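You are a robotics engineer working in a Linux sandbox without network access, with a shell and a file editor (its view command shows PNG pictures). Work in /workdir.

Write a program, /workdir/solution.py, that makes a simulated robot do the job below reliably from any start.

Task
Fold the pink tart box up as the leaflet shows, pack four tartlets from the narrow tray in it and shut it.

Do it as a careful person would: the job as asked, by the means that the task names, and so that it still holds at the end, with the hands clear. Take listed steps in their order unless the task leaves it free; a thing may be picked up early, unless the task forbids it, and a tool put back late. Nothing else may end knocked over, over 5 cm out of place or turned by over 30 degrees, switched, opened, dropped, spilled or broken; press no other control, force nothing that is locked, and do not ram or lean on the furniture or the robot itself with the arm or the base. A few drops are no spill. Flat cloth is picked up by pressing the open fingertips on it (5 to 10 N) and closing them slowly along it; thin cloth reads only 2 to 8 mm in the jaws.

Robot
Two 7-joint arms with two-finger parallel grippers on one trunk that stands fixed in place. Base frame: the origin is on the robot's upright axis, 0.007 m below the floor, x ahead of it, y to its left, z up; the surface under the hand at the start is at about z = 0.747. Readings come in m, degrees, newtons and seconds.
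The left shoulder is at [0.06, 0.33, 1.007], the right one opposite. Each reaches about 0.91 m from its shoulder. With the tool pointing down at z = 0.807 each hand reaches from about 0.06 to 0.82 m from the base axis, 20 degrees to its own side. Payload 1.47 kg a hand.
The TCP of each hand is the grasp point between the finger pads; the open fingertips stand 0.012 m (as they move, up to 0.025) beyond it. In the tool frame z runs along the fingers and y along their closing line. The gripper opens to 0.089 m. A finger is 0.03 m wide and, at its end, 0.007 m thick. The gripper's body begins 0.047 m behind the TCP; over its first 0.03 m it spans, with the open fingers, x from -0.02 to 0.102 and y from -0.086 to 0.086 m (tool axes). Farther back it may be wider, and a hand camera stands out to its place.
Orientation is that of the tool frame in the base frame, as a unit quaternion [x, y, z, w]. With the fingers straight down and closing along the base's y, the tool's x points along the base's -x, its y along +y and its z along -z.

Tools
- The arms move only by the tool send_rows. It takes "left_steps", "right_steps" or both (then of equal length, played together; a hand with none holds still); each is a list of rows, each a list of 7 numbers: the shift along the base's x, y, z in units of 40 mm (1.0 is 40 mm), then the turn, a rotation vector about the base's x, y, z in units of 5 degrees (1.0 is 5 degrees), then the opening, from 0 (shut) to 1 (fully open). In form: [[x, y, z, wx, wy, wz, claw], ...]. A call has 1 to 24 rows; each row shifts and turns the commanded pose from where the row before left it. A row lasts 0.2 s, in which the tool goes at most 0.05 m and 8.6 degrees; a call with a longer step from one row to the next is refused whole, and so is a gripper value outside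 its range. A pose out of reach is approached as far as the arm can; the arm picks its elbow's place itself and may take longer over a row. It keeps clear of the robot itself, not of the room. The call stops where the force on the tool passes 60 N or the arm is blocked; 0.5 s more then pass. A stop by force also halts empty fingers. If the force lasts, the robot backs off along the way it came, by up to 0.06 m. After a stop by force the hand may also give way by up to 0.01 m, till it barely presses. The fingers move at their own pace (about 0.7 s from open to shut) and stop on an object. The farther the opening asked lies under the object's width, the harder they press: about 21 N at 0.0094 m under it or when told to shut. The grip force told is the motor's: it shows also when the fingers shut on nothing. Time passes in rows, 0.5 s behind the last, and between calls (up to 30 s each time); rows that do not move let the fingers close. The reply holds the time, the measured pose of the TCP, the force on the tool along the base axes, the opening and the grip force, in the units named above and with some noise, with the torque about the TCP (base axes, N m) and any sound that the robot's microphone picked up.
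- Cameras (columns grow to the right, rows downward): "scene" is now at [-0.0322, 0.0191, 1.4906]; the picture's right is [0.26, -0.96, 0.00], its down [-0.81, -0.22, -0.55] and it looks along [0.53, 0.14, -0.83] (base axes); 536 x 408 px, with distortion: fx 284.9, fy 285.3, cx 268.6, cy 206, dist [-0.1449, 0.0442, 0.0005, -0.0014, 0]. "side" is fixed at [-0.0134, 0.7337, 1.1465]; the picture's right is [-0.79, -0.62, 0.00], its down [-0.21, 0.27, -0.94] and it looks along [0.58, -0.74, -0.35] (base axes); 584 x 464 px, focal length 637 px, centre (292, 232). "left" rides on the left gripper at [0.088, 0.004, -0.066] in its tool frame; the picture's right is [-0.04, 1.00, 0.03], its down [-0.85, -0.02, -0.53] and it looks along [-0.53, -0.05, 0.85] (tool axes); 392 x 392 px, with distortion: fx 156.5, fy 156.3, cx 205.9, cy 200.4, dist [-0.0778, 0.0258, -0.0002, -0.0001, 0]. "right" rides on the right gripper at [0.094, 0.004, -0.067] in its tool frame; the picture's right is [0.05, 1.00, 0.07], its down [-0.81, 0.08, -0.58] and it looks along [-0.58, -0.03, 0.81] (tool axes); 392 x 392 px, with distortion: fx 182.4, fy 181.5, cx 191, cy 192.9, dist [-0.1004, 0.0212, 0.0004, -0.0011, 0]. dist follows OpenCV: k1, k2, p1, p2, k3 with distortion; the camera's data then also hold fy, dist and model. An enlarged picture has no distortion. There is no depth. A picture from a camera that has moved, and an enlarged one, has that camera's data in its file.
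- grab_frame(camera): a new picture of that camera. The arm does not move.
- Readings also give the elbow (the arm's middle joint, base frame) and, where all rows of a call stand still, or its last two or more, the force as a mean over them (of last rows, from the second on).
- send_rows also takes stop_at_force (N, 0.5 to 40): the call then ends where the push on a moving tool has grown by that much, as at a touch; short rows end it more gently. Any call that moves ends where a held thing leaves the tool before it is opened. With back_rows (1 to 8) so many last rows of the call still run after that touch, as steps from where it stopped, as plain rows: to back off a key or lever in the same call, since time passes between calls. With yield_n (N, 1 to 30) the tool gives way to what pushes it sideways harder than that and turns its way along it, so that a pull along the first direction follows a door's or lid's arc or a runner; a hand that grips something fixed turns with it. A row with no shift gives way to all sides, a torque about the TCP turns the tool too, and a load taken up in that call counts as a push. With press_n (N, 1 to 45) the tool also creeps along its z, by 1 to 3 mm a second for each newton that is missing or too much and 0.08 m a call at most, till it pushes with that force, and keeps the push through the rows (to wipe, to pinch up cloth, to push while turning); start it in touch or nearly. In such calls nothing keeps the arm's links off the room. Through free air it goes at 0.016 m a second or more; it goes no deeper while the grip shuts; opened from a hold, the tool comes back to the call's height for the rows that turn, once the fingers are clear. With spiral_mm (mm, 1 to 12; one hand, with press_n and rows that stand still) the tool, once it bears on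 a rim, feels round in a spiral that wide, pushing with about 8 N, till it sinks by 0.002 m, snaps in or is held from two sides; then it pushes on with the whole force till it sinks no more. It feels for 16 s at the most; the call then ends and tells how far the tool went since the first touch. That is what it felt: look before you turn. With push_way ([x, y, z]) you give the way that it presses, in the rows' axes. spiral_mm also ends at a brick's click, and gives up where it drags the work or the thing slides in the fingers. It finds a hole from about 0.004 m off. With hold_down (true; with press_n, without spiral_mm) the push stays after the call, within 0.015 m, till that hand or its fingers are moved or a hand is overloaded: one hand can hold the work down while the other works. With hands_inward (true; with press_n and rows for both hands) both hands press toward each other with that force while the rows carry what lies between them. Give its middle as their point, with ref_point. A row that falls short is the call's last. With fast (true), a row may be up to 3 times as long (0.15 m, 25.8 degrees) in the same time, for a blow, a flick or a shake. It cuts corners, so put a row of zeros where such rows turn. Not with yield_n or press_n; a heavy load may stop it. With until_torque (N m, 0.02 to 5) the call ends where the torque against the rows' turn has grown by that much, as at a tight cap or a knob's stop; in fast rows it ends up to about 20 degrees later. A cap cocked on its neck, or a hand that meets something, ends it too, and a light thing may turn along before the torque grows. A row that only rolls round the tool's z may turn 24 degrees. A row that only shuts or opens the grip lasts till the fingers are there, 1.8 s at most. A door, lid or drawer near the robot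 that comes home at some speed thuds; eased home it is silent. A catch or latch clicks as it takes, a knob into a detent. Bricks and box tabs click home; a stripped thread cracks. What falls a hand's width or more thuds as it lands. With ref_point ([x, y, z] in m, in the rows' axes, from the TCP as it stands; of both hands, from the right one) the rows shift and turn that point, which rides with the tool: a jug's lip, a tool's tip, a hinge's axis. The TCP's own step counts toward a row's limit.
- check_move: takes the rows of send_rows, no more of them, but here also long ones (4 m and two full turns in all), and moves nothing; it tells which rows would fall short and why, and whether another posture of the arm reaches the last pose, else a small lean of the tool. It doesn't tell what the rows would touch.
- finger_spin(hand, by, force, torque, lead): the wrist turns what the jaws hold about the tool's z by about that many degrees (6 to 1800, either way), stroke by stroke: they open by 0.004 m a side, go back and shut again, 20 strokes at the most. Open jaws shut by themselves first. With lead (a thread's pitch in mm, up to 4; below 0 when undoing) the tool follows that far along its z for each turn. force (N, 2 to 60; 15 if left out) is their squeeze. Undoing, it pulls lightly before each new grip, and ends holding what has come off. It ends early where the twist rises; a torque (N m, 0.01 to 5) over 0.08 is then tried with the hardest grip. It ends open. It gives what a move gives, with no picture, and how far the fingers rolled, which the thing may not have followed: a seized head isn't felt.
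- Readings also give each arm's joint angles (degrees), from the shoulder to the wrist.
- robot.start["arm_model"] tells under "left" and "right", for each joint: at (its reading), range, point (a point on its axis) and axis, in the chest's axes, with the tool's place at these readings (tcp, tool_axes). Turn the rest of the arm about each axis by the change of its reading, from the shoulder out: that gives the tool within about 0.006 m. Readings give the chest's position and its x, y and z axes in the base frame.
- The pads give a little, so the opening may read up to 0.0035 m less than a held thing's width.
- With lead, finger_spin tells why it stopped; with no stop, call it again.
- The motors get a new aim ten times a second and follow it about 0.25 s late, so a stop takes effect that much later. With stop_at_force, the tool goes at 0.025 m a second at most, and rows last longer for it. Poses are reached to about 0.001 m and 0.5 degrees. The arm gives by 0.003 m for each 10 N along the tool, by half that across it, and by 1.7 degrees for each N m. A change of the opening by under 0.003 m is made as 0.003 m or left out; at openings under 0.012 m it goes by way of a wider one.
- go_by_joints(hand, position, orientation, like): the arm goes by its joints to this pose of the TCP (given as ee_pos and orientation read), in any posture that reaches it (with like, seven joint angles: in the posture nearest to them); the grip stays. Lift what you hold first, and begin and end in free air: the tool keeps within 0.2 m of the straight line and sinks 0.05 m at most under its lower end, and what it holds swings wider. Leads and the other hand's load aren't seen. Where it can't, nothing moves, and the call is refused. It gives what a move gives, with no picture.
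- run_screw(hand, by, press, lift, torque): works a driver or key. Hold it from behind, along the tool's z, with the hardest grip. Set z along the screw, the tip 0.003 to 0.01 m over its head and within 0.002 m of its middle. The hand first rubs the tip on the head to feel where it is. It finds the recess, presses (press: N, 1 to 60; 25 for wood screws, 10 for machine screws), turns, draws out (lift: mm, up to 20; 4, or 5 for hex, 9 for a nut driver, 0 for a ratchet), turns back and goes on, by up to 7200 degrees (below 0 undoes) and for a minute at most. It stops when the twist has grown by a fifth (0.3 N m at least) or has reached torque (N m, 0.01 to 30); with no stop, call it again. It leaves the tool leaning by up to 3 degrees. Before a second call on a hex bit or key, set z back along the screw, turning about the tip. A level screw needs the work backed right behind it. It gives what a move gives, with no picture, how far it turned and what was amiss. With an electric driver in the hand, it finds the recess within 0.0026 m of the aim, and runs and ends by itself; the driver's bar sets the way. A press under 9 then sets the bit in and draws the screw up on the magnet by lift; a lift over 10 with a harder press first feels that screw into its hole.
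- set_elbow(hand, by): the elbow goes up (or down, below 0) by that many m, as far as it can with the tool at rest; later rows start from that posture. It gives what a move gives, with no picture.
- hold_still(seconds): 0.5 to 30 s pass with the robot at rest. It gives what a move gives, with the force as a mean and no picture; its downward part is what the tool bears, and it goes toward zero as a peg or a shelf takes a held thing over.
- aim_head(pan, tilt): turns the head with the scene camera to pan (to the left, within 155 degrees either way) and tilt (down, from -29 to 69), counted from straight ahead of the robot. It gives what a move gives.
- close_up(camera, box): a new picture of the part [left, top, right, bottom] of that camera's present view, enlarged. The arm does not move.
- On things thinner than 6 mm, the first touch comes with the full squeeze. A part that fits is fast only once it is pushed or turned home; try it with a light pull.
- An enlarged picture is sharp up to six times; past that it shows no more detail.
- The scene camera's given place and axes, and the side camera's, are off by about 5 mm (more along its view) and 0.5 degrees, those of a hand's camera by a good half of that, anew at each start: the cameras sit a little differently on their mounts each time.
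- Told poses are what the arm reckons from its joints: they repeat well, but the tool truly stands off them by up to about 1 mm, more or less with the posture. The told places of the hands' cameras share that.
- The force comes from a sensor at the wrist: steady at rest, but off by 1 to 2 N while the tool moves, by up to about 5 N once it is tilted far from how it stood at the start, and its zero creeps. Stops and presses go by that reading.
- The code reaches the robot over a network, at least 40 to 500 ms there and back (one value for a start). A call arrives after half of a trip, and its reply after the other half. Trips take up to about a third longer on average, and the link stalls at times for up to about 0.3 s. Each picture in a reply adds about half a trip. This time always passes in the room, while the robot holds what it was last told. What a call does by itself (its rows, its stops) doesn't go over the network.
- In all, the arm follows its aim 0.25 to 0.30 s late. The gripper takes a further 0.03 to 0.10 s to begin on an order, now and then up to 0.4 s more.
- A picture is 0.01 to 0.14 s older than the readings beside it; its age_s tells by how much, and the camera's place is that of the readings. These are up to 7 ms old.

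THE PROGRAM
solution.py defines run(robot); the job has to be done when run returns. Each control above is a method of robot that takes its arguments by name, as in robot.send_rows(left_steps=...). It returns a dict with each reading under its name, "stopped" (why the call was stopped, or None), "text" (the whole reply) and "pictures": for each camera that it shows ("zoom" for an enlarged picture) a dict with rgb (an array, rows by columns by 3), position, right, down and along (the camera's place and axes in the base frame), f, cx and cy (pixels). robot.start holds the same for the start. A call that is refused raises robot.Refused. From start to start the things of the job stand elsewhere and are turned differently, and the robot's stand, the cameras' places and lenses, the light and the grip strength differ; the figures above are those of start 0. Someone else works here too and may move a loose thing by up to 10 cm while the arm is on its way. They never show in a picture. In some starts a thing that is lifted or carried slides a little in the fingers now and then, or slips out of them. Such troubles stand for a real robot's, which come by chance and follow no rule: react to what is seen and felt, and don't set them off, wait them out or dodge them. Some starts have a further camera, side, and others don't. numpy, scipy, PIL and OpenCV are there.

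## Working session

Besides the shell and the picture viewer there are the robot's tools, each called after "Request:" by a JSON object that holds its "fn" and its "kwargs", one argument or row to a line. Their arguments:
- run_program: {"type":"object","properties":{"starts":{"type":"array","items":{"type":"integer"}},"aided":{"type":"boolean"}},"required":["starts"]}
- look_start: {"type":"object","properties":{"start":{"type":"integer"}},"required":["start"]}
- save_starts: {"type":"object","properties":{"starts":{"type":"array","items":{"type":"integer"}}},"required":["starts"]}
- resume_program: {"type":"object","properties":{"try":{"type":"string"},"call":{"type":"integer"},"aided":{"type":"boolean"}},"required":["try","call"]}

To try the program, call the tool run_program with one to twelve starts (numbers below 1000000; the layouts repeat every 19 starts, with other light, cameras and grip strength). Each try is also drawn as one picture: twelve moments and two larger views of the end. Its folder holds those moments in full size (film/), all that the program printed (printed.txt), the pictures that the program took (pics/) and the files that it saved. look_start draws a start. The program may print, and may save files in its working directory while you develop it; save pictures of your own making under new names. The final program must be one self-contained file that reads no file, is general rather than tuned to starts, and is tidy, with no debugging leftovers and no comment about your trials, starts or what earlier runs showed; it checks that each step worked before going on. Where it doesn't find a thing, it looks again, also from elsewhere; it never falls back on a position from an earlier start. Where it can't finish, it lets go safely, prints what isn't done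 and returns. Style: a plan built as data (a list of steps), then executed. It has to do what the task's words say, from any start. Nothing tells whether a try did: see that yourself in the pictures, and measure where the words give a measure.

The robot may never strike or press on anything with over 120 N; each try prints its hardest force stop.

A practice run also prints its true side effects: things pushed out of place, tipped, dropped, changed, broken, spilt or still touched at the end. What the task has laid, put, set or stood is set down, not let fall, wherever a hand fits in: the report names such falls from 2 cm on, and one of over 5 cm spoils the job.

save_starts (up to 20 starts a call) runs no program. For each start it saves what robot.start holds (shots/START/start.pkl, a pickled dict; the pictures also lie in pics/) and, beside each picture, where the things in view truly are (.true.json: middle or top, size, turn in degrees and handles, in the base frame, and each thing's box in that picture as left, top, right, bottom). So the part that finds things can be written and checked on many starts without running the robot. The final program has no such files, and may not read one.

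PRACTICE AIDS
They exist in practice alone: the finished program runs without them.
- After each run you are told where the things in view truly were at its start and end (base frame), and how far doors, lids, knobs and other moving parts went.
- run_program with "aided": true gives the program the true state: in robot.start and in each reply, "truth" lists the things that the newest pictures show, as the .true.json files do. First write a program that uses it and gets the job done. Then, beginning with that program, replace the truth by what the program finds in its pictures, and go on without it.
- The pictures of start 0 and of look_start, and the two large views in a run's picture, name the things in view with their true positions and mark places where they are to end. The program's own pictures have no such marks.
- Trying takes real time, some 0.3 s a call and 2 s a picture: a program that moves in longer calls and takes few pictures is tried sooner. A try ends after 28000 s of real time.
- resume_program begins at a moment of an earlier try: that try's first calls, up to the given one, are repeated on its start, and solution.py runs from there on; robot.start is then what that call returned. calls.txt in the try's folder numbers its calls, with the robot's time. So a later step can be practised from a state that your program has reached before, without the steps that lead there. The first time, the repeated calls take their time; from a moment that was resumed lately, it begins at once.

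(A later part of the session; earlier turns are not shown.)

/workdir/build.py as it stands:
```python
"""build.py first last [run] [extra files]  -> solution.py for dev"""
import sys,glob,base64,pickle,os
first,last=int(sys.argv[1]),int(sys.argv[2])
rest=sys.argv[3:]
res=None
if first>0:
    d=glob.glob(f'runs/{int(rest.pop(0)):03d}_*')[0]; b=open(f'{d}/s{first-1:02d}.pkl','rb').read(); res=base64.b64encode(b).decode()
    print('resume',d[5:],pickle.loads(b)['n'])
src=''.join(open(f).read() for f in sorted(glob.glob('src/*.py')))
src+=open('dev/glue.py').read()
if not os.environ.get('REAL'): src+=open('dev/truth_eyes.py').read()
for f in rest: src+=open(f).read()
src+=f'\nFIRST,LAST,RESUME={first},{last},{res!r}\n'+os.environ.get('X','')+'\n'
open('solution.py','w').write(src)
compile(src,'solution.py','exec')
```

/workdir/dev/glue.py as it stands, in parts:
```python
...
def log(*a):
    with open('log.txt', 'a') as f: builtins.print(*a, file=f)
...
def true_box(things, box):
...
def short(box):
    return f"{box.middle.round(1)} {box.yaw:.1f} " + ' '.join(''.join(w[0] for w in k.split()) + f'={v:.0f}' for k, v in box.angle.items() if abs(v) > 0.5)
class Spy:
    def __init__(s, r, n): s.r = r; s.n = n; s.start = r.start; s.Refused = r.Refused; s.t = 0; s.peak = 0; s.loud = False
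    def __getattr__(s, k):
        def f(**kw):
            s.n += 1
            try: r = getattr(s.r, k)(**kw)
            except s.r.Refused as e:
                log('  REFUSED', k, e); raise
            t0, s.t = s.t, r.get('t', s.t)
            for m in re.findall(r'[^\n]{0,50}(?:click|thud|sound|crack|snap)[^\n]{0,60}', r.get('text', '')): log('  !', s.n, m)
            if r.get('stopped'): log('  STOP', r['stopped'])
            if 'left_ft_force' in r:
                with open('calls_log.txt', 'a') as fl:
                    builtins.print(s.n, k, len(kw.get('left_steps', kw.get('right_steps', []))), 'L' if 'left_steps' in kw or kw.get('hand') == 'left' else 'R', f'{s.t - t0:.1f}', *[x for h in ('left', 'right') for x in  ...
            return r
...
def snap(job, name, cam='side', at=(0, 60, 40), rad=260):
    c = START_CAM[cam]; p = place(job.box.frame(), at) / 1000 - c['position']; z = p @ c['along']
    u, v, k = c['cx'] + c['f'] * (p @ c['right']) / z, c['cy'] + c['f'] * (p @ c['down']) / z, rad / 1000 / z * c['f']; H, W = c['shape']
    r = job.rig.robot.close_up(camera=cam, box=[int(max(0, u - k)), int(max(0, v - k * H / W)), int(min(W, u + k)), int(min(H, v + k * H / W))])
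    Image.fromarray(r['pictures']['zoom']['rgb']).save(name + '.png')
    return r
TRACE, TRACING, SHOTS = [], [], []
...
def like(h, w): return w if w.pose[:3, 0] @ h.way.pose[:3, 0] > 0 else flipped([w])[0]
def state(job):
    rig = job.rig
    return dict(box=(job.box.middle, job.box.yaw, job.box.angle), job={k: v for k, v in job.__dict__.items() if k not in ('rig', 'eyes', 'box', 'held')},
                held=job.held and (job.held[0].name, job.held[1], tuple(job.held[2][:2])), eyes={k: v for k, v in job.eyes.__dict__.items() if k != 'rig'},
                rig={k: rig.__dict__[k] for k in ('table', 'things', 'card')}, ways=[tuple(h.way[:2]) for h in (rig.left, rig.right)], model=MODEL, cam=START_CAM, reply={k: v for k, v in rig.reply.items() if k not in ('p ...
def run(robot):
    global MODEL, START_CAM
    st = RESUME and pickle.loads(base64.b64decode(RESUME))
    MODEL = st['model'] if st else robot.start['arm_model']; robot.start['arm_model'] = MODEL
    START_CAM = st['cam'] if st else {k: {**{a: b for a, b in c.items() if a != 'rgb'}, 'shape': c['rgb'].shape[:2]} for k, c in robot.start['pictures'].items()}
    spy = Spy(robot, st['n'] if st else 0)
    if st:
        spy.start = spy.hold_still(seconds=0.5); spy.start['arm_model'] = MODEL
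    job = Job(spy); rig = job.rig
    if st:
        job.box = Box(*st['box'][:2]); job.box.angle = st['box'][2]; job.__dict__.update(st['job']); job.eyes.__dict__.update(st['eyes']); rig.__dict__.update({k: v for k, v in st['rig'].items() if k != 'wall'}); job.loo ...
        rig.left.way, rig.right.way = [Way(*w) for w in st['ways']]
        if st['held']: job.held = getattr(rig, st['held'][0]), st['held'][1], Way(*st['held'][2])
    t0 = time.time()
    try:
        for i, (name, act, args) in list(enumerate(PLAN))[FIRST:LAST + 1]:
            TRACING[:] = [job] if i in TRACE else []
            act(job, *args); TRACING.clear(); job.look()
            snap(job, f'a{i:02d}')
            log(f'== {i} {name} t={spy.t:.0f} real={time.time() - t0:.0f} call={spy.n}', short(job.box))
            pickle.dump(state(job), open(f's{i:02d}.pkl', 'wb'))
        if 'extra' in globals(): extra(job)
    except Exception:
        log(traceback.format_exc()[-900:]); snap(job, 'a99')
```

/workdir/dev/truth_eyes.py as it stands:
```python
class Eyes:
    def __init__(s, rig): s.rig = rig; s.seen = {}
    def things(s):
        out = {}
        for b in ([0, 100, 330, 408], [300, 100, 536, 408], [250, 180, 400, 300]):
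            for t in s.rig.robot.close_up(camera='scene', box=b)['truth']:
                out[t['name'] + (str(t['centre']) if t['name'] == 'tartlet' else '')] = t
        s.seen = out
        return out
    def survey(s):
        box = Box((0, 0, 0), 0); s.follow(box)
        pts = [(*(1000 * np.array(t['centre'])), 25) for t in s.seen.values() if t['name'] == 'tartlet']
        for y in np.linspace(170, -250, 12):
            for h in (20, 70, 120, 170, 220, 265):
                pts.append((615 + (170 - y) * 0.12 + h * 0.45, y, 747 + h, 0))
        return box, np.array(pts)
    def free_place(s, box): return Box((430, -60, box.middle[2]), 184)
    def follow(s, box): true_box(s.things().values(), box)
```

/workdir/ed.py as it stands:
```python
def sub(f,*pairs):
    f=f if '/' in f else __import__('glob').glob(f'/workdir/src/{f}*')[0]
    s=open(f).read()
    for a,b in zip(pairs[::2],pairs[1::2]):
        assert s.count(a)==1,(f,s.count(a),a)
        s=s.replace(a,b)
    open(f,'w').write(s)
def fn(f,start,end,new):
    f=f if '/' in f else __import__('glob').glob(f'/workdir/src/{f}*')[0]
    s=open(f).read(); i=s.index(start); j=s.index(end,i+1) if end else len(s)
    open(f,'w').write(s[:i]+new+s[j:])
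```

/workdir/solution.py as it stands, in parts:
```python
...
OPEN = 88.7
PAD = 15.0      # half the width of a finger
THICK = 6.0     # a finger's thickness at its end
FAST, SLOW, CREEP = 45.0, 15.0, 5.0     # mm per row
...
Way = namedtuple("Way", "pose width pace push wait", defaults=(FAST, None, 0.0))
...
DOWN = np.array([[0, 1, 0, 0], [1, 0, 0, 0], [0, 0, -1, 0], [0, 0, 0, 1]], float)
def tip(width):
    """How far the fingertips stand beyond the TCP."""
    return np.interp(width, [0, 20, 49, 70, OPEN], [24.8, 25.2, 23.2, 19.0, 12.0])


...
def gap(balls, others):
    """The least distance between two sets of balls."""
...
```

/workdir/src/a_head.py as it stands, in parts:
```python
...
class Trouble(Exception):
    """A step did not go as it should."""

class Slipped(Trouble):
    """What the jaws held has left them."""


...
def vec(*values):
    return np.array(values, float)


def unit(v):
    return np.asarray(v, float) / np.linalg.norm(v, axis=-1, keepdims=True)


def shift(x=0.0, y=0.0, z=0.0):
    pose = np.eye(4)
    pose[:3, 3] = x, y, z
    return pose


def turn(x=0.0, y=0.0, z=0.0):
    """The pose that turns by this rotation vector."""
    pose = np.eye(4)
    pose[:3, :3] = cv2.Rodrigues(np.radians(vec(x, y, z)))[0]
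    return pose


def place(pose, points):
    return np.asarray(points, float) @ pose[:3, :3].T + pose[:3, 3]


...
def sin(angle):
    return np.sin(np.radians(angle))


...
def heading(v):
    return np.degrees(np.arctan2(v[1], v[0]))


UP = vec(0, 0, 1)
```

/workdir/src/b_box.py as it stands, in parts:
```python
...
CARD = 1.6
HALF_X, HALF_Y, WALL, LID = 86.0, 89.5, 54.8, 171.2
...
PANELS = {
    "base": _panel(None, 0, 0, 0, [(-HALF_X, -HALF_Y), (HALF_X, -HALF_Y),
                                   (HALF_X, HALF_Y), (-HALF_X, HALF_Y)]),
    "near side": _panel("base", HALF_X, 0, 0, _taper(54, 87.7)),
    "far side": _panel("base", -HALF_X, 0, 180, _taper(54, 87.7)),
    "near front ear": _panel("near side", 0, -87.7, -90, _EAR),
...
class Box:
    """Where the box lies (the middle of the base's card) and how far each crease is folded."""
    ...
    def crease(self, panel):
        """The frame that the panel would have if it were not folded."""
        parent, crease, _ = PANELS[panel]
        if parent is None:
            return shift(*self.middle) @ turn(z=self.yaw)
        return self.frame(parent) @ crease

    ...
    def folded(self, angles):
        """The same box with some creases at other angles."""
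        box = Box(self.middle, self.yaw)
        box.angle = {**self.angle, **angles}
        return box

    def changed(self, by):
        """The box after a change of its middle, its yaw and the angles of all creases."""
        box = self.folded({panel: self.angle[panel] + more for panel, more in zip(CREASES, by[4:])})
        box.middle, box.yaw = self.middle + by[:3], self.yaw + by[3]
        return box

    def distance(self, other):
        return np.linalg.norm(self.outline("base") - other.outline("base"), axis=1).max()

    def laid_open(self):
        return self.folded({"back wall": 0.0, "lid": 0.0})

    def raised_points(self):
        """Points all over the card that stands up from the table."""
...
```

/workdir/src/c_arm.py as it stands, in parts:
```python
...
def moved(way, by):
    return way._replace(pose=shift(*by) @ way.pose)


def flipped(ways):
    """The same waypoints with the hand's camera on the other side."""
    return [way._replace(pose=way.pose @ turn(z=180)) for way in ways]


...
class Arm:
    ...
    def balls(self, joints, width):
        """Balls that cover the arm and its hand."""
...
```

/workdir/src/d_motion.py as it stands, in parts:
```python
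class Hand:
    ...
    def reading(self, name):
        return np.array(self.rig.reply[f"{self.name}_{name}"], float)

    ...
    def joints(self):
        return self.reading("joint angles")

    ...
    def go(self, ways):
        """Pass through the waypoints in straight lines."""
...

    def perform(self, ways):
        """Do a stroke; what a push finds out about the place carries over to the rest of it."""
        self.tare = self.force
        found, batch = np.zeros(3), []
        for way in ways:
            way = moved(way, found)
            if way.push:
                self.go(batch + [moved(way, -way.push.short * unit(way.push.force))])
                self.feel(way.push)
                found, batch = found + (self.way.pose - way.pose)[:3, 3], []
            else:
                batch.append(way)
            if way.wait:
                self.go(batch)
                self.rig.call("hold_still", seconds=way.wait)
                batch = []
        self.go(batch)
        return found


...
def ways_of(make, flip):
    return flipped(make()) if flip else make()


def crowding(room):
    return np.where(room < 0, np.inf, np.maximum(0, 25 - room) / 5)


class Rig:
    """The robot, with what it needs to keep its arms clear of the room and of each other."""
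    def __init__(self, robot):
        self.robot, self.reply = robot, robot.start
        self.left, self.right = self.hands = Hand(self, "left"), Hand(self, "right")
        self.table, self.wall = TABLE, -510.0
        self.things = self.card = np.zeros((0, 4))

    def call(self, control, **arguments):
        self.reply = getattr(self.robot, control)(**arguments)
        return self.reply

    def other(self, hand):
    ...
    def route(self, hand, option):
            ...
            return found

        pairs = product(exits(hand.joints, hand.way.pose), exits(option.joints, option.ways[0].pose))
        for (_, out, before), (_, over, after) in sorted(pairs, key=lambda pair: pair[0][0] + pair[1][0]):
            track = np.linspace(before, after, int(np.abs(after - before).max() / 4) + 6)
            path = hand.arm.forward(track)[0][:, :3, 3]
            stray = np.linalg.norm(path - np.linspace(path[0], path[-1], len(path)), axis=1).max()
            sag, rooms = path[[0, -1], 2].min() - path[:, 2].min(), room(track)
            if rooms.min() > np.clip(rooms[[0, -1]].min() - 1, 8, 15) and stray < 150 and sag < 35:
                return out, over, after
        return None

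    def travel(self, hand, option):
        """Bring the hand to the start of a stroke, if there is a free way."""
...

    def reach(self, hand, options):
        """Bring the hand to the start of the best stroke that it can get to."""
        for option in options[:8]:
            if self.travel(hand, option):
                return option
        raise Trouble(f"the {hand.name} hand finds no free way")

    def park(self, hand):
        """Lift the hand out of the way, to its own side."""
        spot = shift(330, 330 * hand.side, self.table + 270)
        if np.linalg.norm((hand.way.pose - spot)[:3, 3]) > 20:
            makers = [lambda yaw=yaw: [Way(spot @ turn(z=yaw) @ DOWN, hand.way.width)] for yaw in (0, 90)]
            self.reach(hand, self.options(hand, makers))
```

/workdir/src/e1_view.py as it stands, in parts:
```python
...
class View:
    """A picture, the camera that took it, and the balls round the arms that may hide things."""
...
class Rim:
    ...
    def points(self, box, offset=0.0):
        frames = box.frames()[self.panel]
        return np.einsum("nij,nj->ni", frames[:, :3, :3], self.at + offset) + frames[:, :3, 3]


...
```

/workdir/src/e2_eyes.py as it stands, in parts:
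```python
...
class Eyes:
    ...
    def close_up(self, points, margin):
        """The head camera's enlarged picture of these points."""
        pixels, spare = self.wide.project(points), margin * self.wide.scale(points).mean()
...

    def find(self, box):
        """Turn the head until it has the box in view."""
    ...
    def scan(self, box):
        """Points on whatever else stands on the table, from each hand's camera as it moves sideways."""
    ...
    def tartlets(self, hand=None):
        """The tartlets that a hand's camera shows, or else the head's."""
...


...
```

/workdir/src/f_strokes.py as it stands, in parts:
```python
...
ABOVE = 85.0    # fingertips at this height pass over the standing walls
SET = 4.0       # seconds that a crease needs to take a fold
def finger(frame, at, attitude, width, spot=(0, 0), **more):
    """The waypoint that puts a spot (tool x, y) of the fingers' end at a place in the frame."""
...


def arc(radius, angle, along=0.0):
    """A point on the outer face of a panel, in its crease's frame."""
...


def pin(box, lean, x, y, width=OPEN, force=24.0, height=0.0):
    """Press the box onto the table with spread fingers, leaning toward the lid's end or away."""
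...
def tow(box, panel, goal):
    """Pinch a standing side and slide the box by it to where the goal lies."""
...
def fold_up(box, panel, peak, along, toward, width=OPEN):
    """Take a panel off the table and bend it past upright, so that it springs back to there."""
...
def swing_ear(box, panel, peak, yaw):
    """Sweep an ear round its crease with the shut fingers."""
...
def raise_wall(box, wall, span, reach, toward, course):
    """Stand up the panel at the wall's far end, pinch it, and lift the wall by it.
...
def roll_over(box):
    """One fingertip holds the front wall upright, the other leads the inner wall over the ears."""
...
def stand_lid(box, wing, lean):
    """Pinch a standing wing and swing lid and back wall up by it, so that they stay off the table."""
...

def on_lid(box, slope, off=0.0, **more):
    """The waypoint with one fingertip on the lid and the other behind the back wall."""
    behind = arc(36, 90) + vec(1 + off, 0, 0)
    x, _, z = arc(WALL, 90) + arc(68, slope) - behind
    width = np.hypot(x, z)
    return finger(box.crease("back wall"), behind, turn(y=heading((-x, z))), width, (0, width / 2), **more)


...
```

```bash
cd /workdir && python3 - <<'E'
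from ed import *
sub('d_','''        self.table, self.wall = TABLE, -510.0
''','''        self.table = TABLE
        self.wall = min(-510.0, (self.right.balls @ (0, 1, 0, -1)).min() - 12)      # free at least this far right
''','np.clip(rooms[[0, -1]].min() - 1, 8, 15)','np.clip(rooms[[0, -1]].min() - 1, 3, 15)')
fn('d_','    def reach(self',None,'''    def reach(self, hand, options):
        """Bring the hand to the start of the best stroke it can get to, if need be by way of parking."""
        for parked in (None, hand, self.other(hand)):
            if parked and parked is not self.holder:
                self.park(parked)
            for option in options[:8]:
                if self.travel(hand, option):
                    return option
        raise Trouble(f"the {hand.name} hand finds no free way")

    def park(self, hand):
        """Lift the hand out of the way, to its own side."""
        spot = shift(330, 340 if hand is self.left else -300, self.table + 290)
        if np.linalg.norm((hand.way.pose - spot)[:3, 3]) > 20:
            makers = [lambda yaw=yaw: [Way(spot @ turn(z=yaw) @ DOWN, hand.way.width)] for yaw in (0, 90)]
            any(self.travel(hand, option) for option in self.options(hand, makers)[:12])


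''')
sub('d_','''        self.things = self.card = np.zeros((0, 4))
''','''        self.things = self.card = np.zeros((0, 4))
        self.holder = None      # the hand that pins the box down
''')
fn('f_','def on_lid',None,'''def lead_lid(box):
    """Lead the lid over from behind and press it down, with the second finger behind the back wall."""
    frame = box.crease("back wall")

    def lift(wall, slope, lean, radius=150.0, width=0.0, off=0.0):
        at = arc(WALL, wall) + arc(radius, slope) + arc(off, slope - 90)
        return finger(frame, at, turn(y=lean), width, (0, -width / 2 - THICK), pace=SLOW)

    def lower(slope, off=0.0, pace=CREEP / 2, **more):
        behind = arc(36, 90) + vec(2 + off, 0, 0)
        x, _, z = arc(WALL, 90) + arc(68, slope) - behind
        width = np.hypot(x, z)
        return finger(frame, behind, turn(y=heading((-x, z))), width, (0, width / 2), pace=pace, **more)

    now = box.angle["back wall"], box.angle["back wall"] + box.angle["lid"]
    over = [moved(lift(*now, 25, 195, off=30), 40 * UP), lift(*now, 25, 195, off=30), lift(*now, 25, off=30)]
    over += [lift(*state) for state in np.linspace((*now, 25), (88, max(115, now[1]), 38), 5)]
    over += [lift(89, max(138, now[1]), 38, 78, 80), lower(148, 4, CREEP), lower(157, 1, CREEP)]
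    free = lower(180, 7)
    return over, [lower(164), lower(171)], [lower(178), lower(183.5, wait=SET), moved(free, 3 * UP), moved(free, 70 * UP)]


def tuck_flap(box):
    """Keep the box from sliding while the lid comes over, then bend the flap in behind the front wall."""
    def way(y, z, lean=12.0, **more):
        return finger(box.frame(), (0, y, z), turn(x=lean) @ turn(z=180), 0, (-PAD, 0), **more)

    return ([way(-110, ABOVE, 40), way(-105, 40, 40), way(-91.5, 40, 40, pace=CREEP)],
            [way(-130, 45, 40), way(-130, 72), way(-100, 71, pace=CREEP), way(-88, 64, pace=CREEP), way(-75, 61, pace=CREEP)],
            [way(-95, 63, pace=CREEP), way(-170, 150)])


def carry(tartlet, grip, slot, yaw, pitch, table):
    """The fingertips' way from over a tartlet to over its place in the box, kept low outside it."""
    def way(at, height, part, pace=SLOW * 2):
        attitude = turn(z=grip + part * (yaw - grip)) @ turn(x=pitch)
        return finger(shift(*at[:2], table + 19), (0, 0, height), attitude @ shift(z=-8 + abs(pitch) / 8), 50, pace=pace)

    before = slot + unit(tartlet - slot) * min(190, np.linalg.norm(tartlet - slot))
    return [way(tartlet, 85, 0), way(tartlet, 35, 0), way(tartlet, 0, 0, CREEP), way(tartlet, 28, 0, CREEP * 2),
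            way(before, 62, 0.5), way(slot, 62, 1), way(slot, 8, 1), way(slot, -2.5, 1, CREEP / 2), way(slot, 85, 1)]


''')
E
cat > src/g_job.py <<'E'
# ---------------------------------------------------------------- the job

SLOTS = 35.0 * np.array([(-1, 1, 0), (-1, -1, 0), (1, 1, 0), (1, -1, 0)])


def as_balls(points, radius):
    return np.column_stack([points, np.full(len(points), radius)])


def apart(points, others):
    """How far each point lies from the nearest of the others, seen from above."""
    return np.linalg.norm(points[:, None, :2] - others[None, :, :2], axis=2).min(axis=1, initial=1e3)


class Job:
    """Carries out the steps of the plan."""

    def __init__(self, robot):
        self.rig = Rig(robot)
        self.eyes = Eyes(self.rig)
        self.box = Box((450, 0, TABLE), 180)
        self.around = self.tartlets = np.zeros((0, 3))
        self.pinned = None      # where the holder presses, and its way out

    # ------------------------------------------------------------ seeing

    def look(self, unsure=(), learn=False):
        """Update the box from new pictures; tells how far it has moved."""
        before, self.box = self.box, self.eyes.follow(self.box, unsure, learn)
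        self.rig.table = self.box.middle[2] - CARD / 2
        self.rig.wall = min(self.rig.wall, RIM.points(self.box)[:, 1].min() - 20)
        self.rig.things = np.vstack([as_balls(self.around, 4), as_balls(self.tartlets - 15 * UP, 27)])
        self.rig.card = as_balls(self.box.raised_points(), 0)
        return self.box.distance(before)

    def confirm(self):
        """Look once more before touching: the box may have been moved while the arms were on their way."""
        if self.look() > 20:
            raise Moved("the box has been moved")

    def expect(self, angles, unsure=None):
        self.box = self.box.folded(angles)
        self.look(tuple(angles) if unsure is None else unsure)

    # ------------------------------------------------------------ handling

    def release(self):
        hand, self.rig.holder = self.rig.holder, None
        if hand:
            hand.go([moved(hand.way, 14 * UP)._replace(pace=CREEP), self.pinned[1]])

    def bring(self, hand, strokes):
        """Bring one hand to the start of one of the strokes, with the other out of the way."""
        self.release()
        other = self.rig.other(hand)
        self.rig.park(other)
        options = self.rig.options(hand, strokes)
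        return self.rig.reach(hand, [o for o in options if gap(o.balls, other.balls).min() > 0])

    def alone(self, hand, strokes):
        option = self.bring(hand, strokes)
        self.confirm()
        hand.perform(ways_of(option.make, option.flip))

    def bring_both(self, pairs):
        """Bring the hands to the best pair of options (hand, its option, the helping hand's option)."""
        def cost(pair):
            _, work, help_ = pair
            room = min(gap(work.balls, help_.balls[-1]).min(), gap(work.balls[[0, -1], None], help_.balls).min())
            return work.cost + help_.cost + crowding(room)

        pairs = list(pairs)
        costs = np.array([cost(pair) for pair in pairs])
        for i in np.argsort(costs)[:min(6, np.isfinite(costs).sum())]:
            (hand, work, help_), rig = pairs[i], self.rig
            log("pairs", round(float(costs[i]), 1), hand.name, help_.make.__defaults__, help_.joints.round(), work.joints.round(), "gap", gap(work.balls, help_.balls[-1]).min().round())  #DEV
            self.release()
            try:
                rig.reach(rig.other(hand), [help_])
                rig.holder = rig.other(hand)
                rig.reach(hand, [work])
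                return pairs[i]
            except NoWay:
                continue
            finally:
                rig.holder = None
        raise NoWay("the hands do not both fit at the box")

    def together(self, *ways):
        """One hand does a stroke while the other pins the box; a way is (hand, strokes, spot to pin)."""
        rig, pairs, spots = self.rig, [], {}
        for hand, strokes, spot in ways:
            holder, options = rig.other(hand), rig.options(hand, strokes)[:24]
            if rig.holder is holder and self.pinned[0] == spot:
                costs = np.array([o.cost + crowding(gap(o.balls, holder.balls).min()) for o in options])
                for i in np.argsort(costs)[:min(3, np.isfinite(costs).sum())]:
                    if rig.travel(hand, options[i]):
                        self.confirm()
                        return hand.perform(ways_of(options[i].make, options[i].flip))
            pins = [lambda lean=lean * hand.side, spot=spot: pin(self.box, lean, *spot) for lean in (30, 20, 40, 12)]
            pairs += product([hand], options, rig.options(holder, pins)[:24])
            spots[hand] = spot
        hand, work, help_ = self.bring_both(pairs)
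        self.confirm()
        press = ways_of(help_.make, help_.flip)
        rig.holder, self.pinned = rig.other(hand), (spots[hand], press[0])
        rig.holder.perform(press)
        self.confirm()
        return hand.perform(ways_of(work.make, work.flip))

    # ------------------------------------------------------------ the steps

    def survey(self):
        """Find the box and all else on the table, and calibrate the cameras on the flat blank."""
        rig = self.rig

        def pose_hands(across, attitude):
            for hand in rig.hands:
                way = Way(shift(380, across * hand.side, rig.table + 250) @ attitude(hand.side) @ DOWN, 0)
                rig.reach(hand, [o for o in rig.options(hand, [lambda: [way]]) if not o.flip])
            self.look(learn=True)

        self.box = self.eyes.find(self.box)
        self.look(learn=True)
        pose_hands(150, lambda side: turn(y=-20) @ turn(z=90))
        self.around = self.eyes.scan(self.box)
        self.look(learn=True)
        pose_hands(190, lambda side: turn(z=90 - 90 * side))
        self.alone(rig.right, [lambda: pin(self.box, 15, 0, 0, force=6)])
        self.box = self.eyes.touched(self.box, place(rig.right.pose, (0, 0, tip(OPEN)))[2] - PAD * sin(15))
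        rig.right.go([moved(rig.right.way, 120 * UP)])
        self.look(learn=True)
        self.tartlets = self.eyes.tartlets()

    def free_place(self):
        """The nearest place at which the fingers have room all round the blank and both arms reach it."""
        low = np.vstack([as_balls(self.around[self.around[:, 2] < self.rig.table + 50], 0), as_balls(self.tartlets, 62)])
        low[:, 2] = self.box.middle[2]

        def room(box):
            return gap(as_balls(RIM.points(box)[::3], 0), low)

        def cost(box):
            (x, y, _), askew = box.middle, (box.yaw - 2) % 360 - 180
            return (3 * max(0, 45 - room(box)) + 0.5 * abs(x - 510) + 0.2 * abs(y + 20) + 3 * abs(askew)
                    + 0.05 * box.distance(self.box))

        turned = (182 - self.box.yaw + 180) % 360 - 180
        moves = [vec(x, y, 0, turned + yaw) for x, y, yaw
                 in product(range(-120, 161, 14), range(-100, 241, 20), (-8, -4, 0, 4, 8))]
        least = min(8, room(self.box) - 2)
        for move in sorted(moves, key=lambda move: cost(self.box.changed(move))):
            if all(room(self.box.changed(part * move)) > least for part in np.linspace(0.1, 1, 7)):
                return self.box.changed(move)
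        return self.box

    def make_room(self):
        goal = self.free_place()
        if self.box.distance(goal) > 30:
            self.alone(self.rig.right, [lambda: tow(self.box, "near side", goal)])
            self.box = goal
            self.look()
        return self.box.distance(goal) <= 30

    def side(self, panel):
        out = 1 if "near" in panel else -1
        self.together(*[(hand, [lambda to=-out * hand.side: fold_up(self.box, panel, 157, 50 * to, to)],
                         (-14 * out, 60 * hand.side, 56)) for hand in self.rig.hands])
        self.expect({panel: 87, **{ear: -12 for ear in PANELS if PANELS[ear].parent == panel}}, [panel])
        return self.box.angle[panel] > 75

    def ear(self, panel):
        hand, y = (self.rig.right, -60) if "back" in panel else (self.rig.left, 35)
        self.together((hand, [lambda yaw=yaw: swing_ear(self.box, panel, 150, yaw) for yaw in (0, 90, 45, -45)],
                       (0, y)))
        self.expect({panel: 85})
        return self.box.angle[panel] > 60

    def front_wall(self):
        course = [(88, 100, SET), (8, 118, SET), (42, 102, 0)]
        self.together((self.rig.left, [lambda to=to: raise_wall(self.box, "front wall", WALL, 56.5, to, course)
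                                       for to in (1, -1)], (0, 35)))
        self.expect({"front wall": 40, "wall top": 30, "inner wall": 30})
        return self.box.angle["front wall"] > 20

    def inner_wall(self):
        self.rig.heard = ""
        self.together((self.rig.left, [lambda: roll_over(self.box)], (0, 35)))
        self.expect({"front wall": 90, "wall top": 88, "inner wall": 92, "near side": 89, "far side": 89,
                     "near front ear": 90, "far front ear": 90}, ())
        return "click" in self.rig.heard

    def back_wall(self):
        course = [(92, 100, 0.5), (0, 75, 0)]
        self.together((self.rig.right, [lambda to=to: raise_wall(self.box, "back wall", WALL + LID, 48, to, course)
                                        for to in (-1, 1)], (0, -30)))
        self.expect({"flap": 35})
        return self.box.angle["flap"] > 15

    def wing(self, panel):
        out = 1 if "near" in panel else -1
        self.together(
            (self.rig.right, [lambda: fold_up(self.box.laid_open(), panel, 165, 143 * out, out)], (-20 * out, 178, 75)),
            (self.rig.left, [lambda: fold_up(self.box.laid_open(), panel, 165, 64 * out, -out)], (-20 * out, 290, 75)))
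        self.expect({panel: 94})
        return self.box.angle[panel] > 84

    def flap(self):
        self.together((self.rig.right, [lambda to=to: fold_up(self.box.laid_open(), "flap", 112, PAD * to, to, 30)
                                        for to in (-1, 1)], (0, -30)))
        self.expect({"flap": 63})
        return self.box.angle["flap"] > 48

    def lid(self):
        self.together((self.rig.right, [lambda wing=wing, lean=lean: stand_lid(self.box, wing, lean)
                                        for lean in (35, 25) for wing in ("near wing", "far wing")], (0, -45)))
        self.expect({"back wall": 31})
        return self.box.angle["back wall"] > 18

    def packed(self):
        """Which of the four places in the box hold a tartlet."""
        return apart(place(self.box.frame(), SLOTS), self.tartlets) < 13

    def pack(self, count):
        hand = self.rig.left
        self.release()
        self.rig.park(self.rig.right)
        self.rig.park(hand)
        self.tartlets = self.eyes.tartlets()
        self.look()
        slot = SLOTS[np.argmin(self.packed())]
        loose = self.tartlets[apart(self.tartlets, place(self.box.frame(), SLOTS)) >= 13]
        if not len(loose):
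            raise Trouble("no further tartlet is to be seen")
        tartlet = loose[np.argmax(loose[:, 0])]
        option = self.bring(hand, [
            lambda pitch=pitch: carry(tartlet, 90, place(self.box.frame(), slot),
                                      self.box.yaw % 360 - 90 + 45 * np.sign(slot[0] * slot[1]), pitch, self.rig.table)
            for pitch in (0, -12, -24)])
        self.confirm()
        seen = self.eyes.tartlets(hand)
        log("tartlet", tartlet, seen)  #DEV
        if apart(tartlet[None], seen)[0] > 15:
            raise Moved("the tartlet has been moved")
        tartlet = seen[np.argmin(apart(seen, tartlet[None]))]
        ways = ways_of(option.make, option.flip)
        hand.go([way._replace(width=72) for way in ways[:3]])
        width = hand.grip_gently()
        hand.go([way._replace(width=width) for way in ways[3:-1]])
        log("held", hand.width, hand.reading("finger_force"))  #DEV
        hand.go([way._replace(width=width + 12) for way in (ways[-2], *ways[-2:])])
        self.tartlets = self.eyes.tartlets(hand)
        self.look()
        return self.packed().sum() >= count

    def shut(self):
        left, right = self.rig.hands
        _, lead, _ = self.bring_both(product(
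            [right], self.rig.options(right, [lambda: sum(lead_lid(self.box), [])]),
            [o for o in self.rig.options(left, [lambda: sum(tuck_flap(self.box)[:2], [])]) if not o.flip]))
        self.confirm()
        for guard, ways in zip(tuck_flap(self.box), lead_lid(self.box)):
            left.perform(guard)
            right.perform(flipped(ways) if lead.flip else ways)
        self.expect({"back wall": 90, "lid": 91, "flap": 88, "near back ear": 90, "far back ear": 90}, ["lid", "flap"])
        return self.box.angle["lid"] > 86


E
cat > src/h_plan.py <<'E'
PLAN = [
    ("find the blank", Job.survey, ()),
    ("raise the near side", Job.side, ("near side",)),
    ("make room round the blank", Job.make_room, ()),
    ("raise the far side", Job.side, ("far side",)),
    *[(f"turn in the {ear}", Job.ear, (ear,))
      for ear in ("near back ear", "far back ear", "near front ear", "far front ear")],
    ("raise the front wall", Job.front_wall, ()),
    ("lock the inner wall over the ears", Job.inner_wall, ()),
    ("fold the back wall", Job.back_wall, ()),
    ("fold the near wing", Job.wing, ("near wing",)),
    ("fold the far wing", Job.wing, ("far wing",)),
    ("fold the flap", Job.flap, ()),
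    ("stand the lid up", Job.lid, ()),
    *[(f"pack tartlet {count}", Job.pack, (count,)) for count in (1, 2, 3, 4)],
    ("shut the lid", Job.shut, ()),
]
E
python3 - <<'E'
from ed import *
sub('a_','''class Slipped(Trouble):''','''class NoWay(Trouble):
    """The arms cannot get there."""


class Moved(Trouble):
    """A thing is no longer where the motion was planned for."""


class Slipped(Trouble):''')
sub('d_','raise Trouble(f"the {hand.name} hand finds no free way")','raise NoWay(f"the {hand.name} hand finds no free way")',
'''        self.reply = getattr(self.robot, control)(**arguments)
''','''        self.reply = getattr(self.robot, control)(**arguments)
        self.heard += "".join(re.findall(r"heard:.*", self.reply["text"]))
''','''        self.holder = None      # the hand that pins the box down
''','''        self.holder = None      # the hand that pins the box down
        self.heard = ""
''','''    def perform(self, ways):''','''    def grip_gently(self):
        """Close the jaws step by step on something soft; gives the opening that holds it."""
        touched = False
        for width in np.arange(59, 36, -3.1):
            self.go([self.way._replace(width=width)] * 2)
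            log("grip", round(width, 1), round(self.width, 1), self.reading("finger_force"))  #DEV
            if touched or self.reading("finger_force") > 2.5:
                return width
            touched = self.reading("finger_force") > 0.7
        raise Trouble(f"the {self.name} hand found nothing to grip")

    def perform(self, ways):''')
sub('dev/glue.py','''held=job.held and (job.held[0].name, job.held[1], tuple(job.held[2][:2])), eyes={k: v for k, v in job.eyes.__dict__.items() if k != 'rig'},''',
'''held=rig.holder and (rig.holder.name, job.pinned[0], tuple(job.pinned[1][:2])), eyes={k: v for k, v in job.eyes.__dict__.items() if k not in ('rig', 'wide')}, wide=thin(job.eyes.wide),''',
"'box', 'held')}","'box', 'pinned')}","('table', 'things', 'card')","('table', 'things', 'card', 'wall')",
"rig.__dict__.update({k: v for k, v in st['rig'].items() if k != 'wall'}); job.look()","rig.__dict__.update(st['rig']); job.eyes.wide = thick(st['wide'])",
"job.held = getattr(rig, st['held'][0]), st['held'][1], Way(*st['held'][2])","rig.holder, job.pinned = getattr(rig, st['held'][0]), (st['held'][1], Way(*st['held'][2]))",
'''            act(job, *args); TRACING.clear(); job.look()
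            snap(job, f'a{i:02d}')
            log(f'== {i} {name} t={spy.t:.0f} real={time.time() - t0:.0f} call={spy.n}', short(job.box))
            pickle.dump(state(job), open(f's{i:02d}.pkl', 'wb'))
''','''            STEP[0] = i; ok = do_step(job, name, act, args); TRACING.clear()
            snap(job, f'a{i:02d}')
            log(f'== {i} {name} {ok} t={spy.t:.0f} real={time.time() - t0:.0f} call={spy.n}', short(job.box))
            pickle.dump(state(job), open(f's{i:02d}.pkl', 'wb'))
            if not ok: break
''','''    c = START_CAM[cam]; p''','''    if cam not in START_CAM:
        Image.fromarray(job.eyes.close_up(place(job.box.frame(), [at]), rad).rgb).save(name + '.png'); return dict(truth=job.rig.robot.seen[-1])
    c = START_CAM[cam]; p''','''s.loud = False''','''s.seen = []''','''            t0, s.t = s.t, r.get('t', s.t)
''','''            t0, s.t = s.t, r.get('t', s.t)
            if k in ('close_up', 'grab_frame'): s.seen = s.seen[-2:] + [r.get('truth', [])]
''','def state(job):','''STEP, TRUE = [0], [None]
def thin(v): return {k: x for k, x in v.__dict__.items() if k not in ('pink', 'yellow')}
def thick(d):
    v = View(dict(rgb=d['rgb'], position=(0, 0, 0), right=(1, 0, 0), down=(0, 1, 0), along=(0, 0, 1), f=1, cx=0, cy=0), 0, None); v.__dict__.update(d); return v
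def record(eyes, views, guess, box, unsure, share):
    spy = eyes.rig.robot; things = sum(spy.seen, []); tb = true_box(things, box.folded({})) if things else box
    pk = lambda b: (b.middle.copy(), b.yaw, dict(b.angle))
    pickle.dump(dict(views=[thin(v) for v in views], guess=pk(guess), box=pk(box), true=pk(tb), unsure=unsure, step=STEP[0], things=things, errors=eyes.errors), open(f'look{spy.n:04d}.pkl', 'wb'))
    e = np.r_[box.middle - tb.middle, (box.yaw - tb.yaw + 180) % 360 - 180]
    off = ' '.join(''.join(w[0] for w in k.split()) + f'={v:.0f}/{tb.angle[k]:.0f}' for k, v in box.angle.items() if abs(v - tb.angle[k]) > 5 or k in unsure)
    if unsure or np.abs(e).max() > 2 or share < 0.8: log(f'  look {spy.n} {share:.2f}', e, off)
    if CHEAT: box.angle.update({k: tb.angle[k] for k in unsure})
CHEAT = False
if 'do_step' not in globals():
    def do_step(job, name, act, args):
        for attempt in range(2):
            try:
                if act(job, *args) is not False: return True
            except Trouble as e:
                log('TROUBLE', e)
                if not isinstance(e, Moved): raise
        return False
def state(job):''')
sub('dev/glue.py','if act(job, *args) is not False: return True','''r = act(job, *args)
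                if r is None or r: return True''')
sub('./build.py',"if not os.environ.get('REAL'): src+=open('dev/truth_eyes.py').read()\n","")
E
X="CHEAT=True" python3 build.py 0 19
```

```text
(no output)
```

Request:
{"fn": "run_program", "kwargs": {
  "starts": [8,12],
  "aided": true
}}

```text
start 8: the program ran to its end; ended at 47 s after 40 calls; force stops 0; side effects: none; picture: runs/048_start8/film.png
truly, at the start (base frame, m): pink tart box middle [0.47, -0.168, 0.738], turned 178.0 degrees; tartlet middle [0.513, 0.119, 0.752], turned -90.0 degrees; pink tart box inside top [0.47, -0.169, 0.739], turned 178.0 degrees; tartlet middle [0.576, 0.135, 0.752], turned 33.0 degrees; tartlet middle [0.433, 0.112, 0.752], turned -46.0 degrees; tartlet middle [0.669, 0.14, 0.752], turned -6.0 degrees; pump barrel middle [0.382, 0.239, 0.762], turned -145.0 degrees; pink tart box front wall middle [0.473, -0.051, 0.738], turned to -0.0 degrees (shut 90.0, open 0.0); pink tart box right side middle [0.357, -0.165, 0.738], turned to -0.0 degrees (shut 90.0, open 0.0); pink tart box wall top middle [0.474, -0.022, 0.738], turned to -0.0 degrees (shut 90.0, open 0.0); pink tart box right front ear middle [0.361, -0.048, 0.738], turned to -0.0 degrees (shut 90.0, open 0.0); plunger spring middle [0.476, 0.268, 0.749], turned -117.0 degrees; pink tart box inner wall middle [0.475, 0.007, 0.738], turned to -0.0 degrees (shut 90.0, open 0.0); pink tart box left side middle [0.583, -0.172, 0.738], turned to -0.0 degrees (shut 90.0, open 0.0); narrow tray middle [0.545, 0.112, 0.741], turned -88.0 degrees; pink tart box left front ear middle [0.586, -0.055, 0.738], turned to -0.0 degrees (shut 90.0, open 0.0)
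truly, at the end (base frame, m): pink tart box middle [0.47, -0.168, 0.738], turned 178.0 degrees; tartlet middle [0.513, 0.119, 0.752], turned -90.0 degrees; pink tart box inside top [0.47, -0.169, 0.739], turned 178.0 degrees; tartlet middle [0.576, 0.135, 0.752], turned 33.0 degrees; tartlet middle [0.433, 0.112, 0.752], turned -46.0 degrees; tartlet middle [0.669, 0.14, 0.752], turned -6.0 degrees; pink tart box right back ear middle [0.353, -0.281, 0.738], turned to 0.0 degrees (shut 90.0, open 0.0); pink tart box right side middle [0.357, -0.165, 0.738], turned to -0.0 degrees (shut 90.0, open 0.0); pink tart box back wall middle [0.466, -0.285, 0.738], turned to -0.0 degrees (shut 90.0, open 0.0); pump barrel middle [0.382, 0.239, 0.762], turned -145.0 degrees; seal ring middle [0.329, 0.288, 0.741], turned -130.0 degrees; drip tray middle [0.357, 0.386, 0.746], turned -75.0 degrees; pink tart box right lid wing middle [0.358, -0.398, 0.738], turned to 0.0 degrees (shut 90.0, open 0.0); pink tart box right front ear middle [0.361, -0.048, 0.738], turned to -0.0 degrees (shut 90.0, open 0.0); pink tart box lid middle [0.462, -0.398, 0.738], turned to 0.0 degrees (shut 90.0, open 0.0); pink tart box front wall middle [0.473, -0.051, 0.738], turned to -0.0 degrees (shut 90.0, open 0.0)
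truly, parts that move: pink tart box front wall turns from 90 (shut) to 0 (open) degrees: -0 at the start, -0 to -0 on the way, -0 at the end; pink tart box right side turns from 90 (shut) to 0 (open) degrees: -0 at the start, -0 to -0 on the way, -0 at the end; pink tart box wall top turns from 90 (shut) to 0 (open) degrees: -0 at the start, -0 to -0 on the way, -0 at the end; pink tart box right front ear turns from 90 (shut) to 0 (open) degrees: -0 at the start, -0 to -0 on the way, -0 at the end; pink tart box inner wall turns from 90 (shut) to 0 (open) degrees: -0 at the start, -0 to -0 on the way, -0 at the end; pink tart box left side turns from 90 (shut) to 0 (open) degrees: -0 at the start, -0 to -0 on the way, -0 at the end; pink tart box left front ear turns from 90 (shut) to 0 (open) degrees: -0 at the start, -0 to -0 on the way, -0 at the end; pink tart box right back ear turns from 90 (shut) to 0 (open) degrees: 0 at the start, 0 to 0 on the way, 0 at the end

start 12: the program ran to its end; ended at 85 s after 77 calls; force stops 0; side effects: party box is still touched; party box right side is still touched; picture: runs/048_start12/film.png
truly, at the start (base frame, m): pink tart box middle [0.527, -0.195, 0.74], turned -175.0 degrees; tartlet middle [0.478, 0.125, 0.755], turned -68.0 degrees; pink tart box inside top [0.527, -0.197, 0.741], turned -175.0 degrees; tartlet middle [0.616, 0.15, 0.755], turned 0.0 degrees; tartlet middle [0.533, 0.156, 0.755], turned -179.0 degrees; tartlet middle [0.711, 0.155, 0.755], turned -173.0 degrees; pink tart box front wall middle [0.517, -0.079, 0.74], turned to -0.0 degrees (shut 90.0, open 0.0); pink tart box right front ear middle [0.405, -0.089, 0.74], turned to -0.0 degrees (shut 90.0, open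 0.0); pink tart box wall top middle [0.514, -0.05, 0.74], turned to -0.0 degrees (shut 90.0, open 0.0); pink tart box right side middle [0.414, -0.205, 0.74], turned to -0.0 degrees (shut 90.0, open 0.0); pink tart box inner wall middle [0.512, -0.021, 0.74], turned to -0.0 degrees (shut 90.0, open 0.0); pump barrel middle [0.498, 0.242, 0.765], turned -75.0 degrees; pink tart box left front ear middle [0.629, -0.07, 0.74], turned to -0.0 degrees (shut 90.0, open 0.0); pink tart box left side middle [0.64, -0.186, 0.74], turned to -0.0 degrees (shut 90.0, open 0.0); pink tart box back wall middle [0.537, -0.312, 0.74], turned to -0.0 degrees (shut 90.0, open 0.0); pink tart box right back ear middle [0.424, -0.321, 0.74], turned to 0.0 degrees (shut 90.0, open 0.0)
truly, at the end (base frame, m): pink tart box middle [0.537, -0.196, 0.74], turned -176.0 degrees; tartlet middle [0.478, 0.125, 0.755], turned -68.0 degrees; pink tart box inside top [0.537, -0.197, 0.741], turned -176.0 degrees; tartlet middle [0.616, 0.15, 0.755], turned 0.0 degrees; tartlet middle [0.533, 0.156, 0.755], turned -179.0 degrees; tartlet middle [0.711, 0.155, 0.755], turned -173.0 degrees; pink tart box right side middle [0.424, -0.204, 0.74], turned to -0.0 degrees (shut 90.0, open 0.0); pink tart box back wall middle [0.545, -0.313, 0.74], turned to 0.0 degrees (shut 90.0, open 0.0); pink tart box right front ear middle [0.417, -0.087, 0.74], turned to 0.0 degrees (shut 90.0, open 0.0); pink tart box left side middle [0.65, -0.189, 0.74], turned to 0.0 degrees (shut 90.0, open 0.0); pink tart box left back ear middle [0.657, -0.305, 0.74], turned to 0.0 degrees (shut 90.0, open 0.0); pink tart box front wall middle [0.53, -0.08, 0.74], turned to 0.0 degrees (shut 90.0, open 0.0); pink tart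 box right back ear middle [0.432, -0.319, 0.74], turned to 0.0 degrees (shut 90.0, open 0.0); pink tart box wall top middle [0.528, -0.05, 0.74], turned to -0.0 degrees (shut 90.0, open 0.0); pink tart box inner wall middle [0.526, -0.022, 0.74], turned to -0.0 degrees (shut 90.0, open 0.0); pink tart box lid middle [0.552, -0.425, 0.74], turned to -0.0 degrees (shut 90.0, open 0.0)
truly, parts that move: pink tart box front wall turns from 90 (shut) to 0 (open) degrees: -0 at the start, -0 to -0 on the way, 0 at the end; pink tart box right front ear turns from 90 (shut) to 0 (open) degrees: -0 at the start, -0 to -0 on the way, 0 at the end; pink tart box wall top turns from 90 (shut) to 0 (open) degrees: -0 at the start, -0 to -0 on the way, -0 at the end; pink tart box right side turns from 90 (shut) to 0 (open) degrees: -0 at the start, -0 to -0 on the way, -0 at the end; pink tart box inner wall turns from 90 (shut) to 0 (open) degrees: -0 at the start, -0 to -0 on the way, -0 at the end; pink tart box left front ear turns from 90 (shut) to 0 (open) degrees: -0 at the start, -0 to -0 on the way, 0 at the end; pink tart box left side turns from 90 (shut) to 0 (open) degrees: -0 at the start, -0 to -0 on the way, 0 at the end; pink tart box back wall turns from 90 (shut) to 0 (open) degrees: -0 at the start, -0 to -0 on the way, 0 at the end
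```

```bash
cd /workdir; cat > all.sh <<'E'
N=${1:-$(ls -d runs/* | tail -1 | cut -c6-8)}
for r in $(ls -dv runs/${N}_start${S:-*}); do echo "#### $r"; grep -vE "${G:-^pairs|^grip|STOP.*left the tool}" $r/log.txt | sed -E 's/  +/ /g; s/\[ /[/g; s/ \]/]/g; s/(^==.*\] [0-9.]+) .*/\1/' | cut -c1-${W:-170} | tail -${T:-80}; done
E
bash all.sh
```

```text
#### runs/048_start8
 look 7 1.00 [1.8 2.7 2.4 0.1] 
 look 14 1.00 [-0.6 2.4 1.6 0.] 
 look 37 1.00 [-0.7 2.2 1.5 0.] 
TROUBLE the right hand finds no free way
Traceback (most recent call last):
 File "solution.py", line 1488, in run
 STEP[0] = i; ok = do_step(job, name, act, args); TRACING.clear()
 ~~~~~~~^^^^^^^^^^^^^^^^^^^^^^
 File "solution.py", line 1460, in do_step
 r = act(job, *args)
 File "solution.py", line 1211, in survey
 pose_hands(190, lambda side: turn(z=90 - 90 * side))
 ~~~~~~~~~~^^^^^^^^^^^^^^^^^^^^^^^^^^^^^^^^^^^^^^^^^^
 File "solution.py", line 1203, in pose_hands
 rig.reach(hand, [o for o in rig.options(hand, [lambda: [way]]) if not o.flip])
 ~~~~~~~~~^^^^^^^^^^^^^^^^^^^^^^^^^^^^^^^^^^^^^^^^^^^^^^^^^^^^^^^^^^^^^^^^^^^^^
 File "solution.py", line 542, in reach
 raise NoWay(f"the {hand.name} hand finds no free way")
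<run_path>.NoWay: the right hand finds no free way

#### runs/048_start12
 look 7 1.00 [-4.1 1.3 2.7 -0.] 
 look 14 1.00 [-2.4 1.2 -0. -0.] 
 look 37 1.00 [-2.3 1.2 -0.1 0.] 
== 0 find the blank True t=55 real=66 call=55 [527.1 -194. 740.4] 184.9
TROUBLE the left hand did not feel what it should touch
d, [lambda to=-out * hand.side: fold_up(self.box, panel, 157, 50 * to, to)],
 ~~~~~~~~~~~~~^^^^^^^^^^^^^^^^^^^^^^^^^^^^^^^^^^^^^^^^^^^^^^^^^^^^^^^^^^^^^^^^^^^^^^^^^^^^^^^^^^^
 (-14 * out, 60 * hand.side, 56)) for hand in self.rig.hands])
 ^^^^^^^^^^^^^^^^^^^^^^^^^^^^^^^^^^^^^^^^^^^^^^^^^^^^^^^^^^^^^
 File "solution.py", line 1192, in together
 return hand.perform(ways_of(work.make, work.flip))
 ~~~~~~~~~~~~^^^^^^^^^^^^^^^^^^^^^^^^^^^^^^^
 File "solution.py", line 1430, in traced_perform
 try: return _perform(self, ways)
 ~~~~~~~~^^^^^^^^^^^^
 File "solution.py", line 411, in perform
 self.feel(way.push)
 ~~~~~~~~~^^^^^^^^^^
 File "solution.py", line 390, in feel
 raise Trouble(f"the {self.name} hand did not feel what it should touch")
<run_path>.Trouble: the left hand did not feel what it should touch
```

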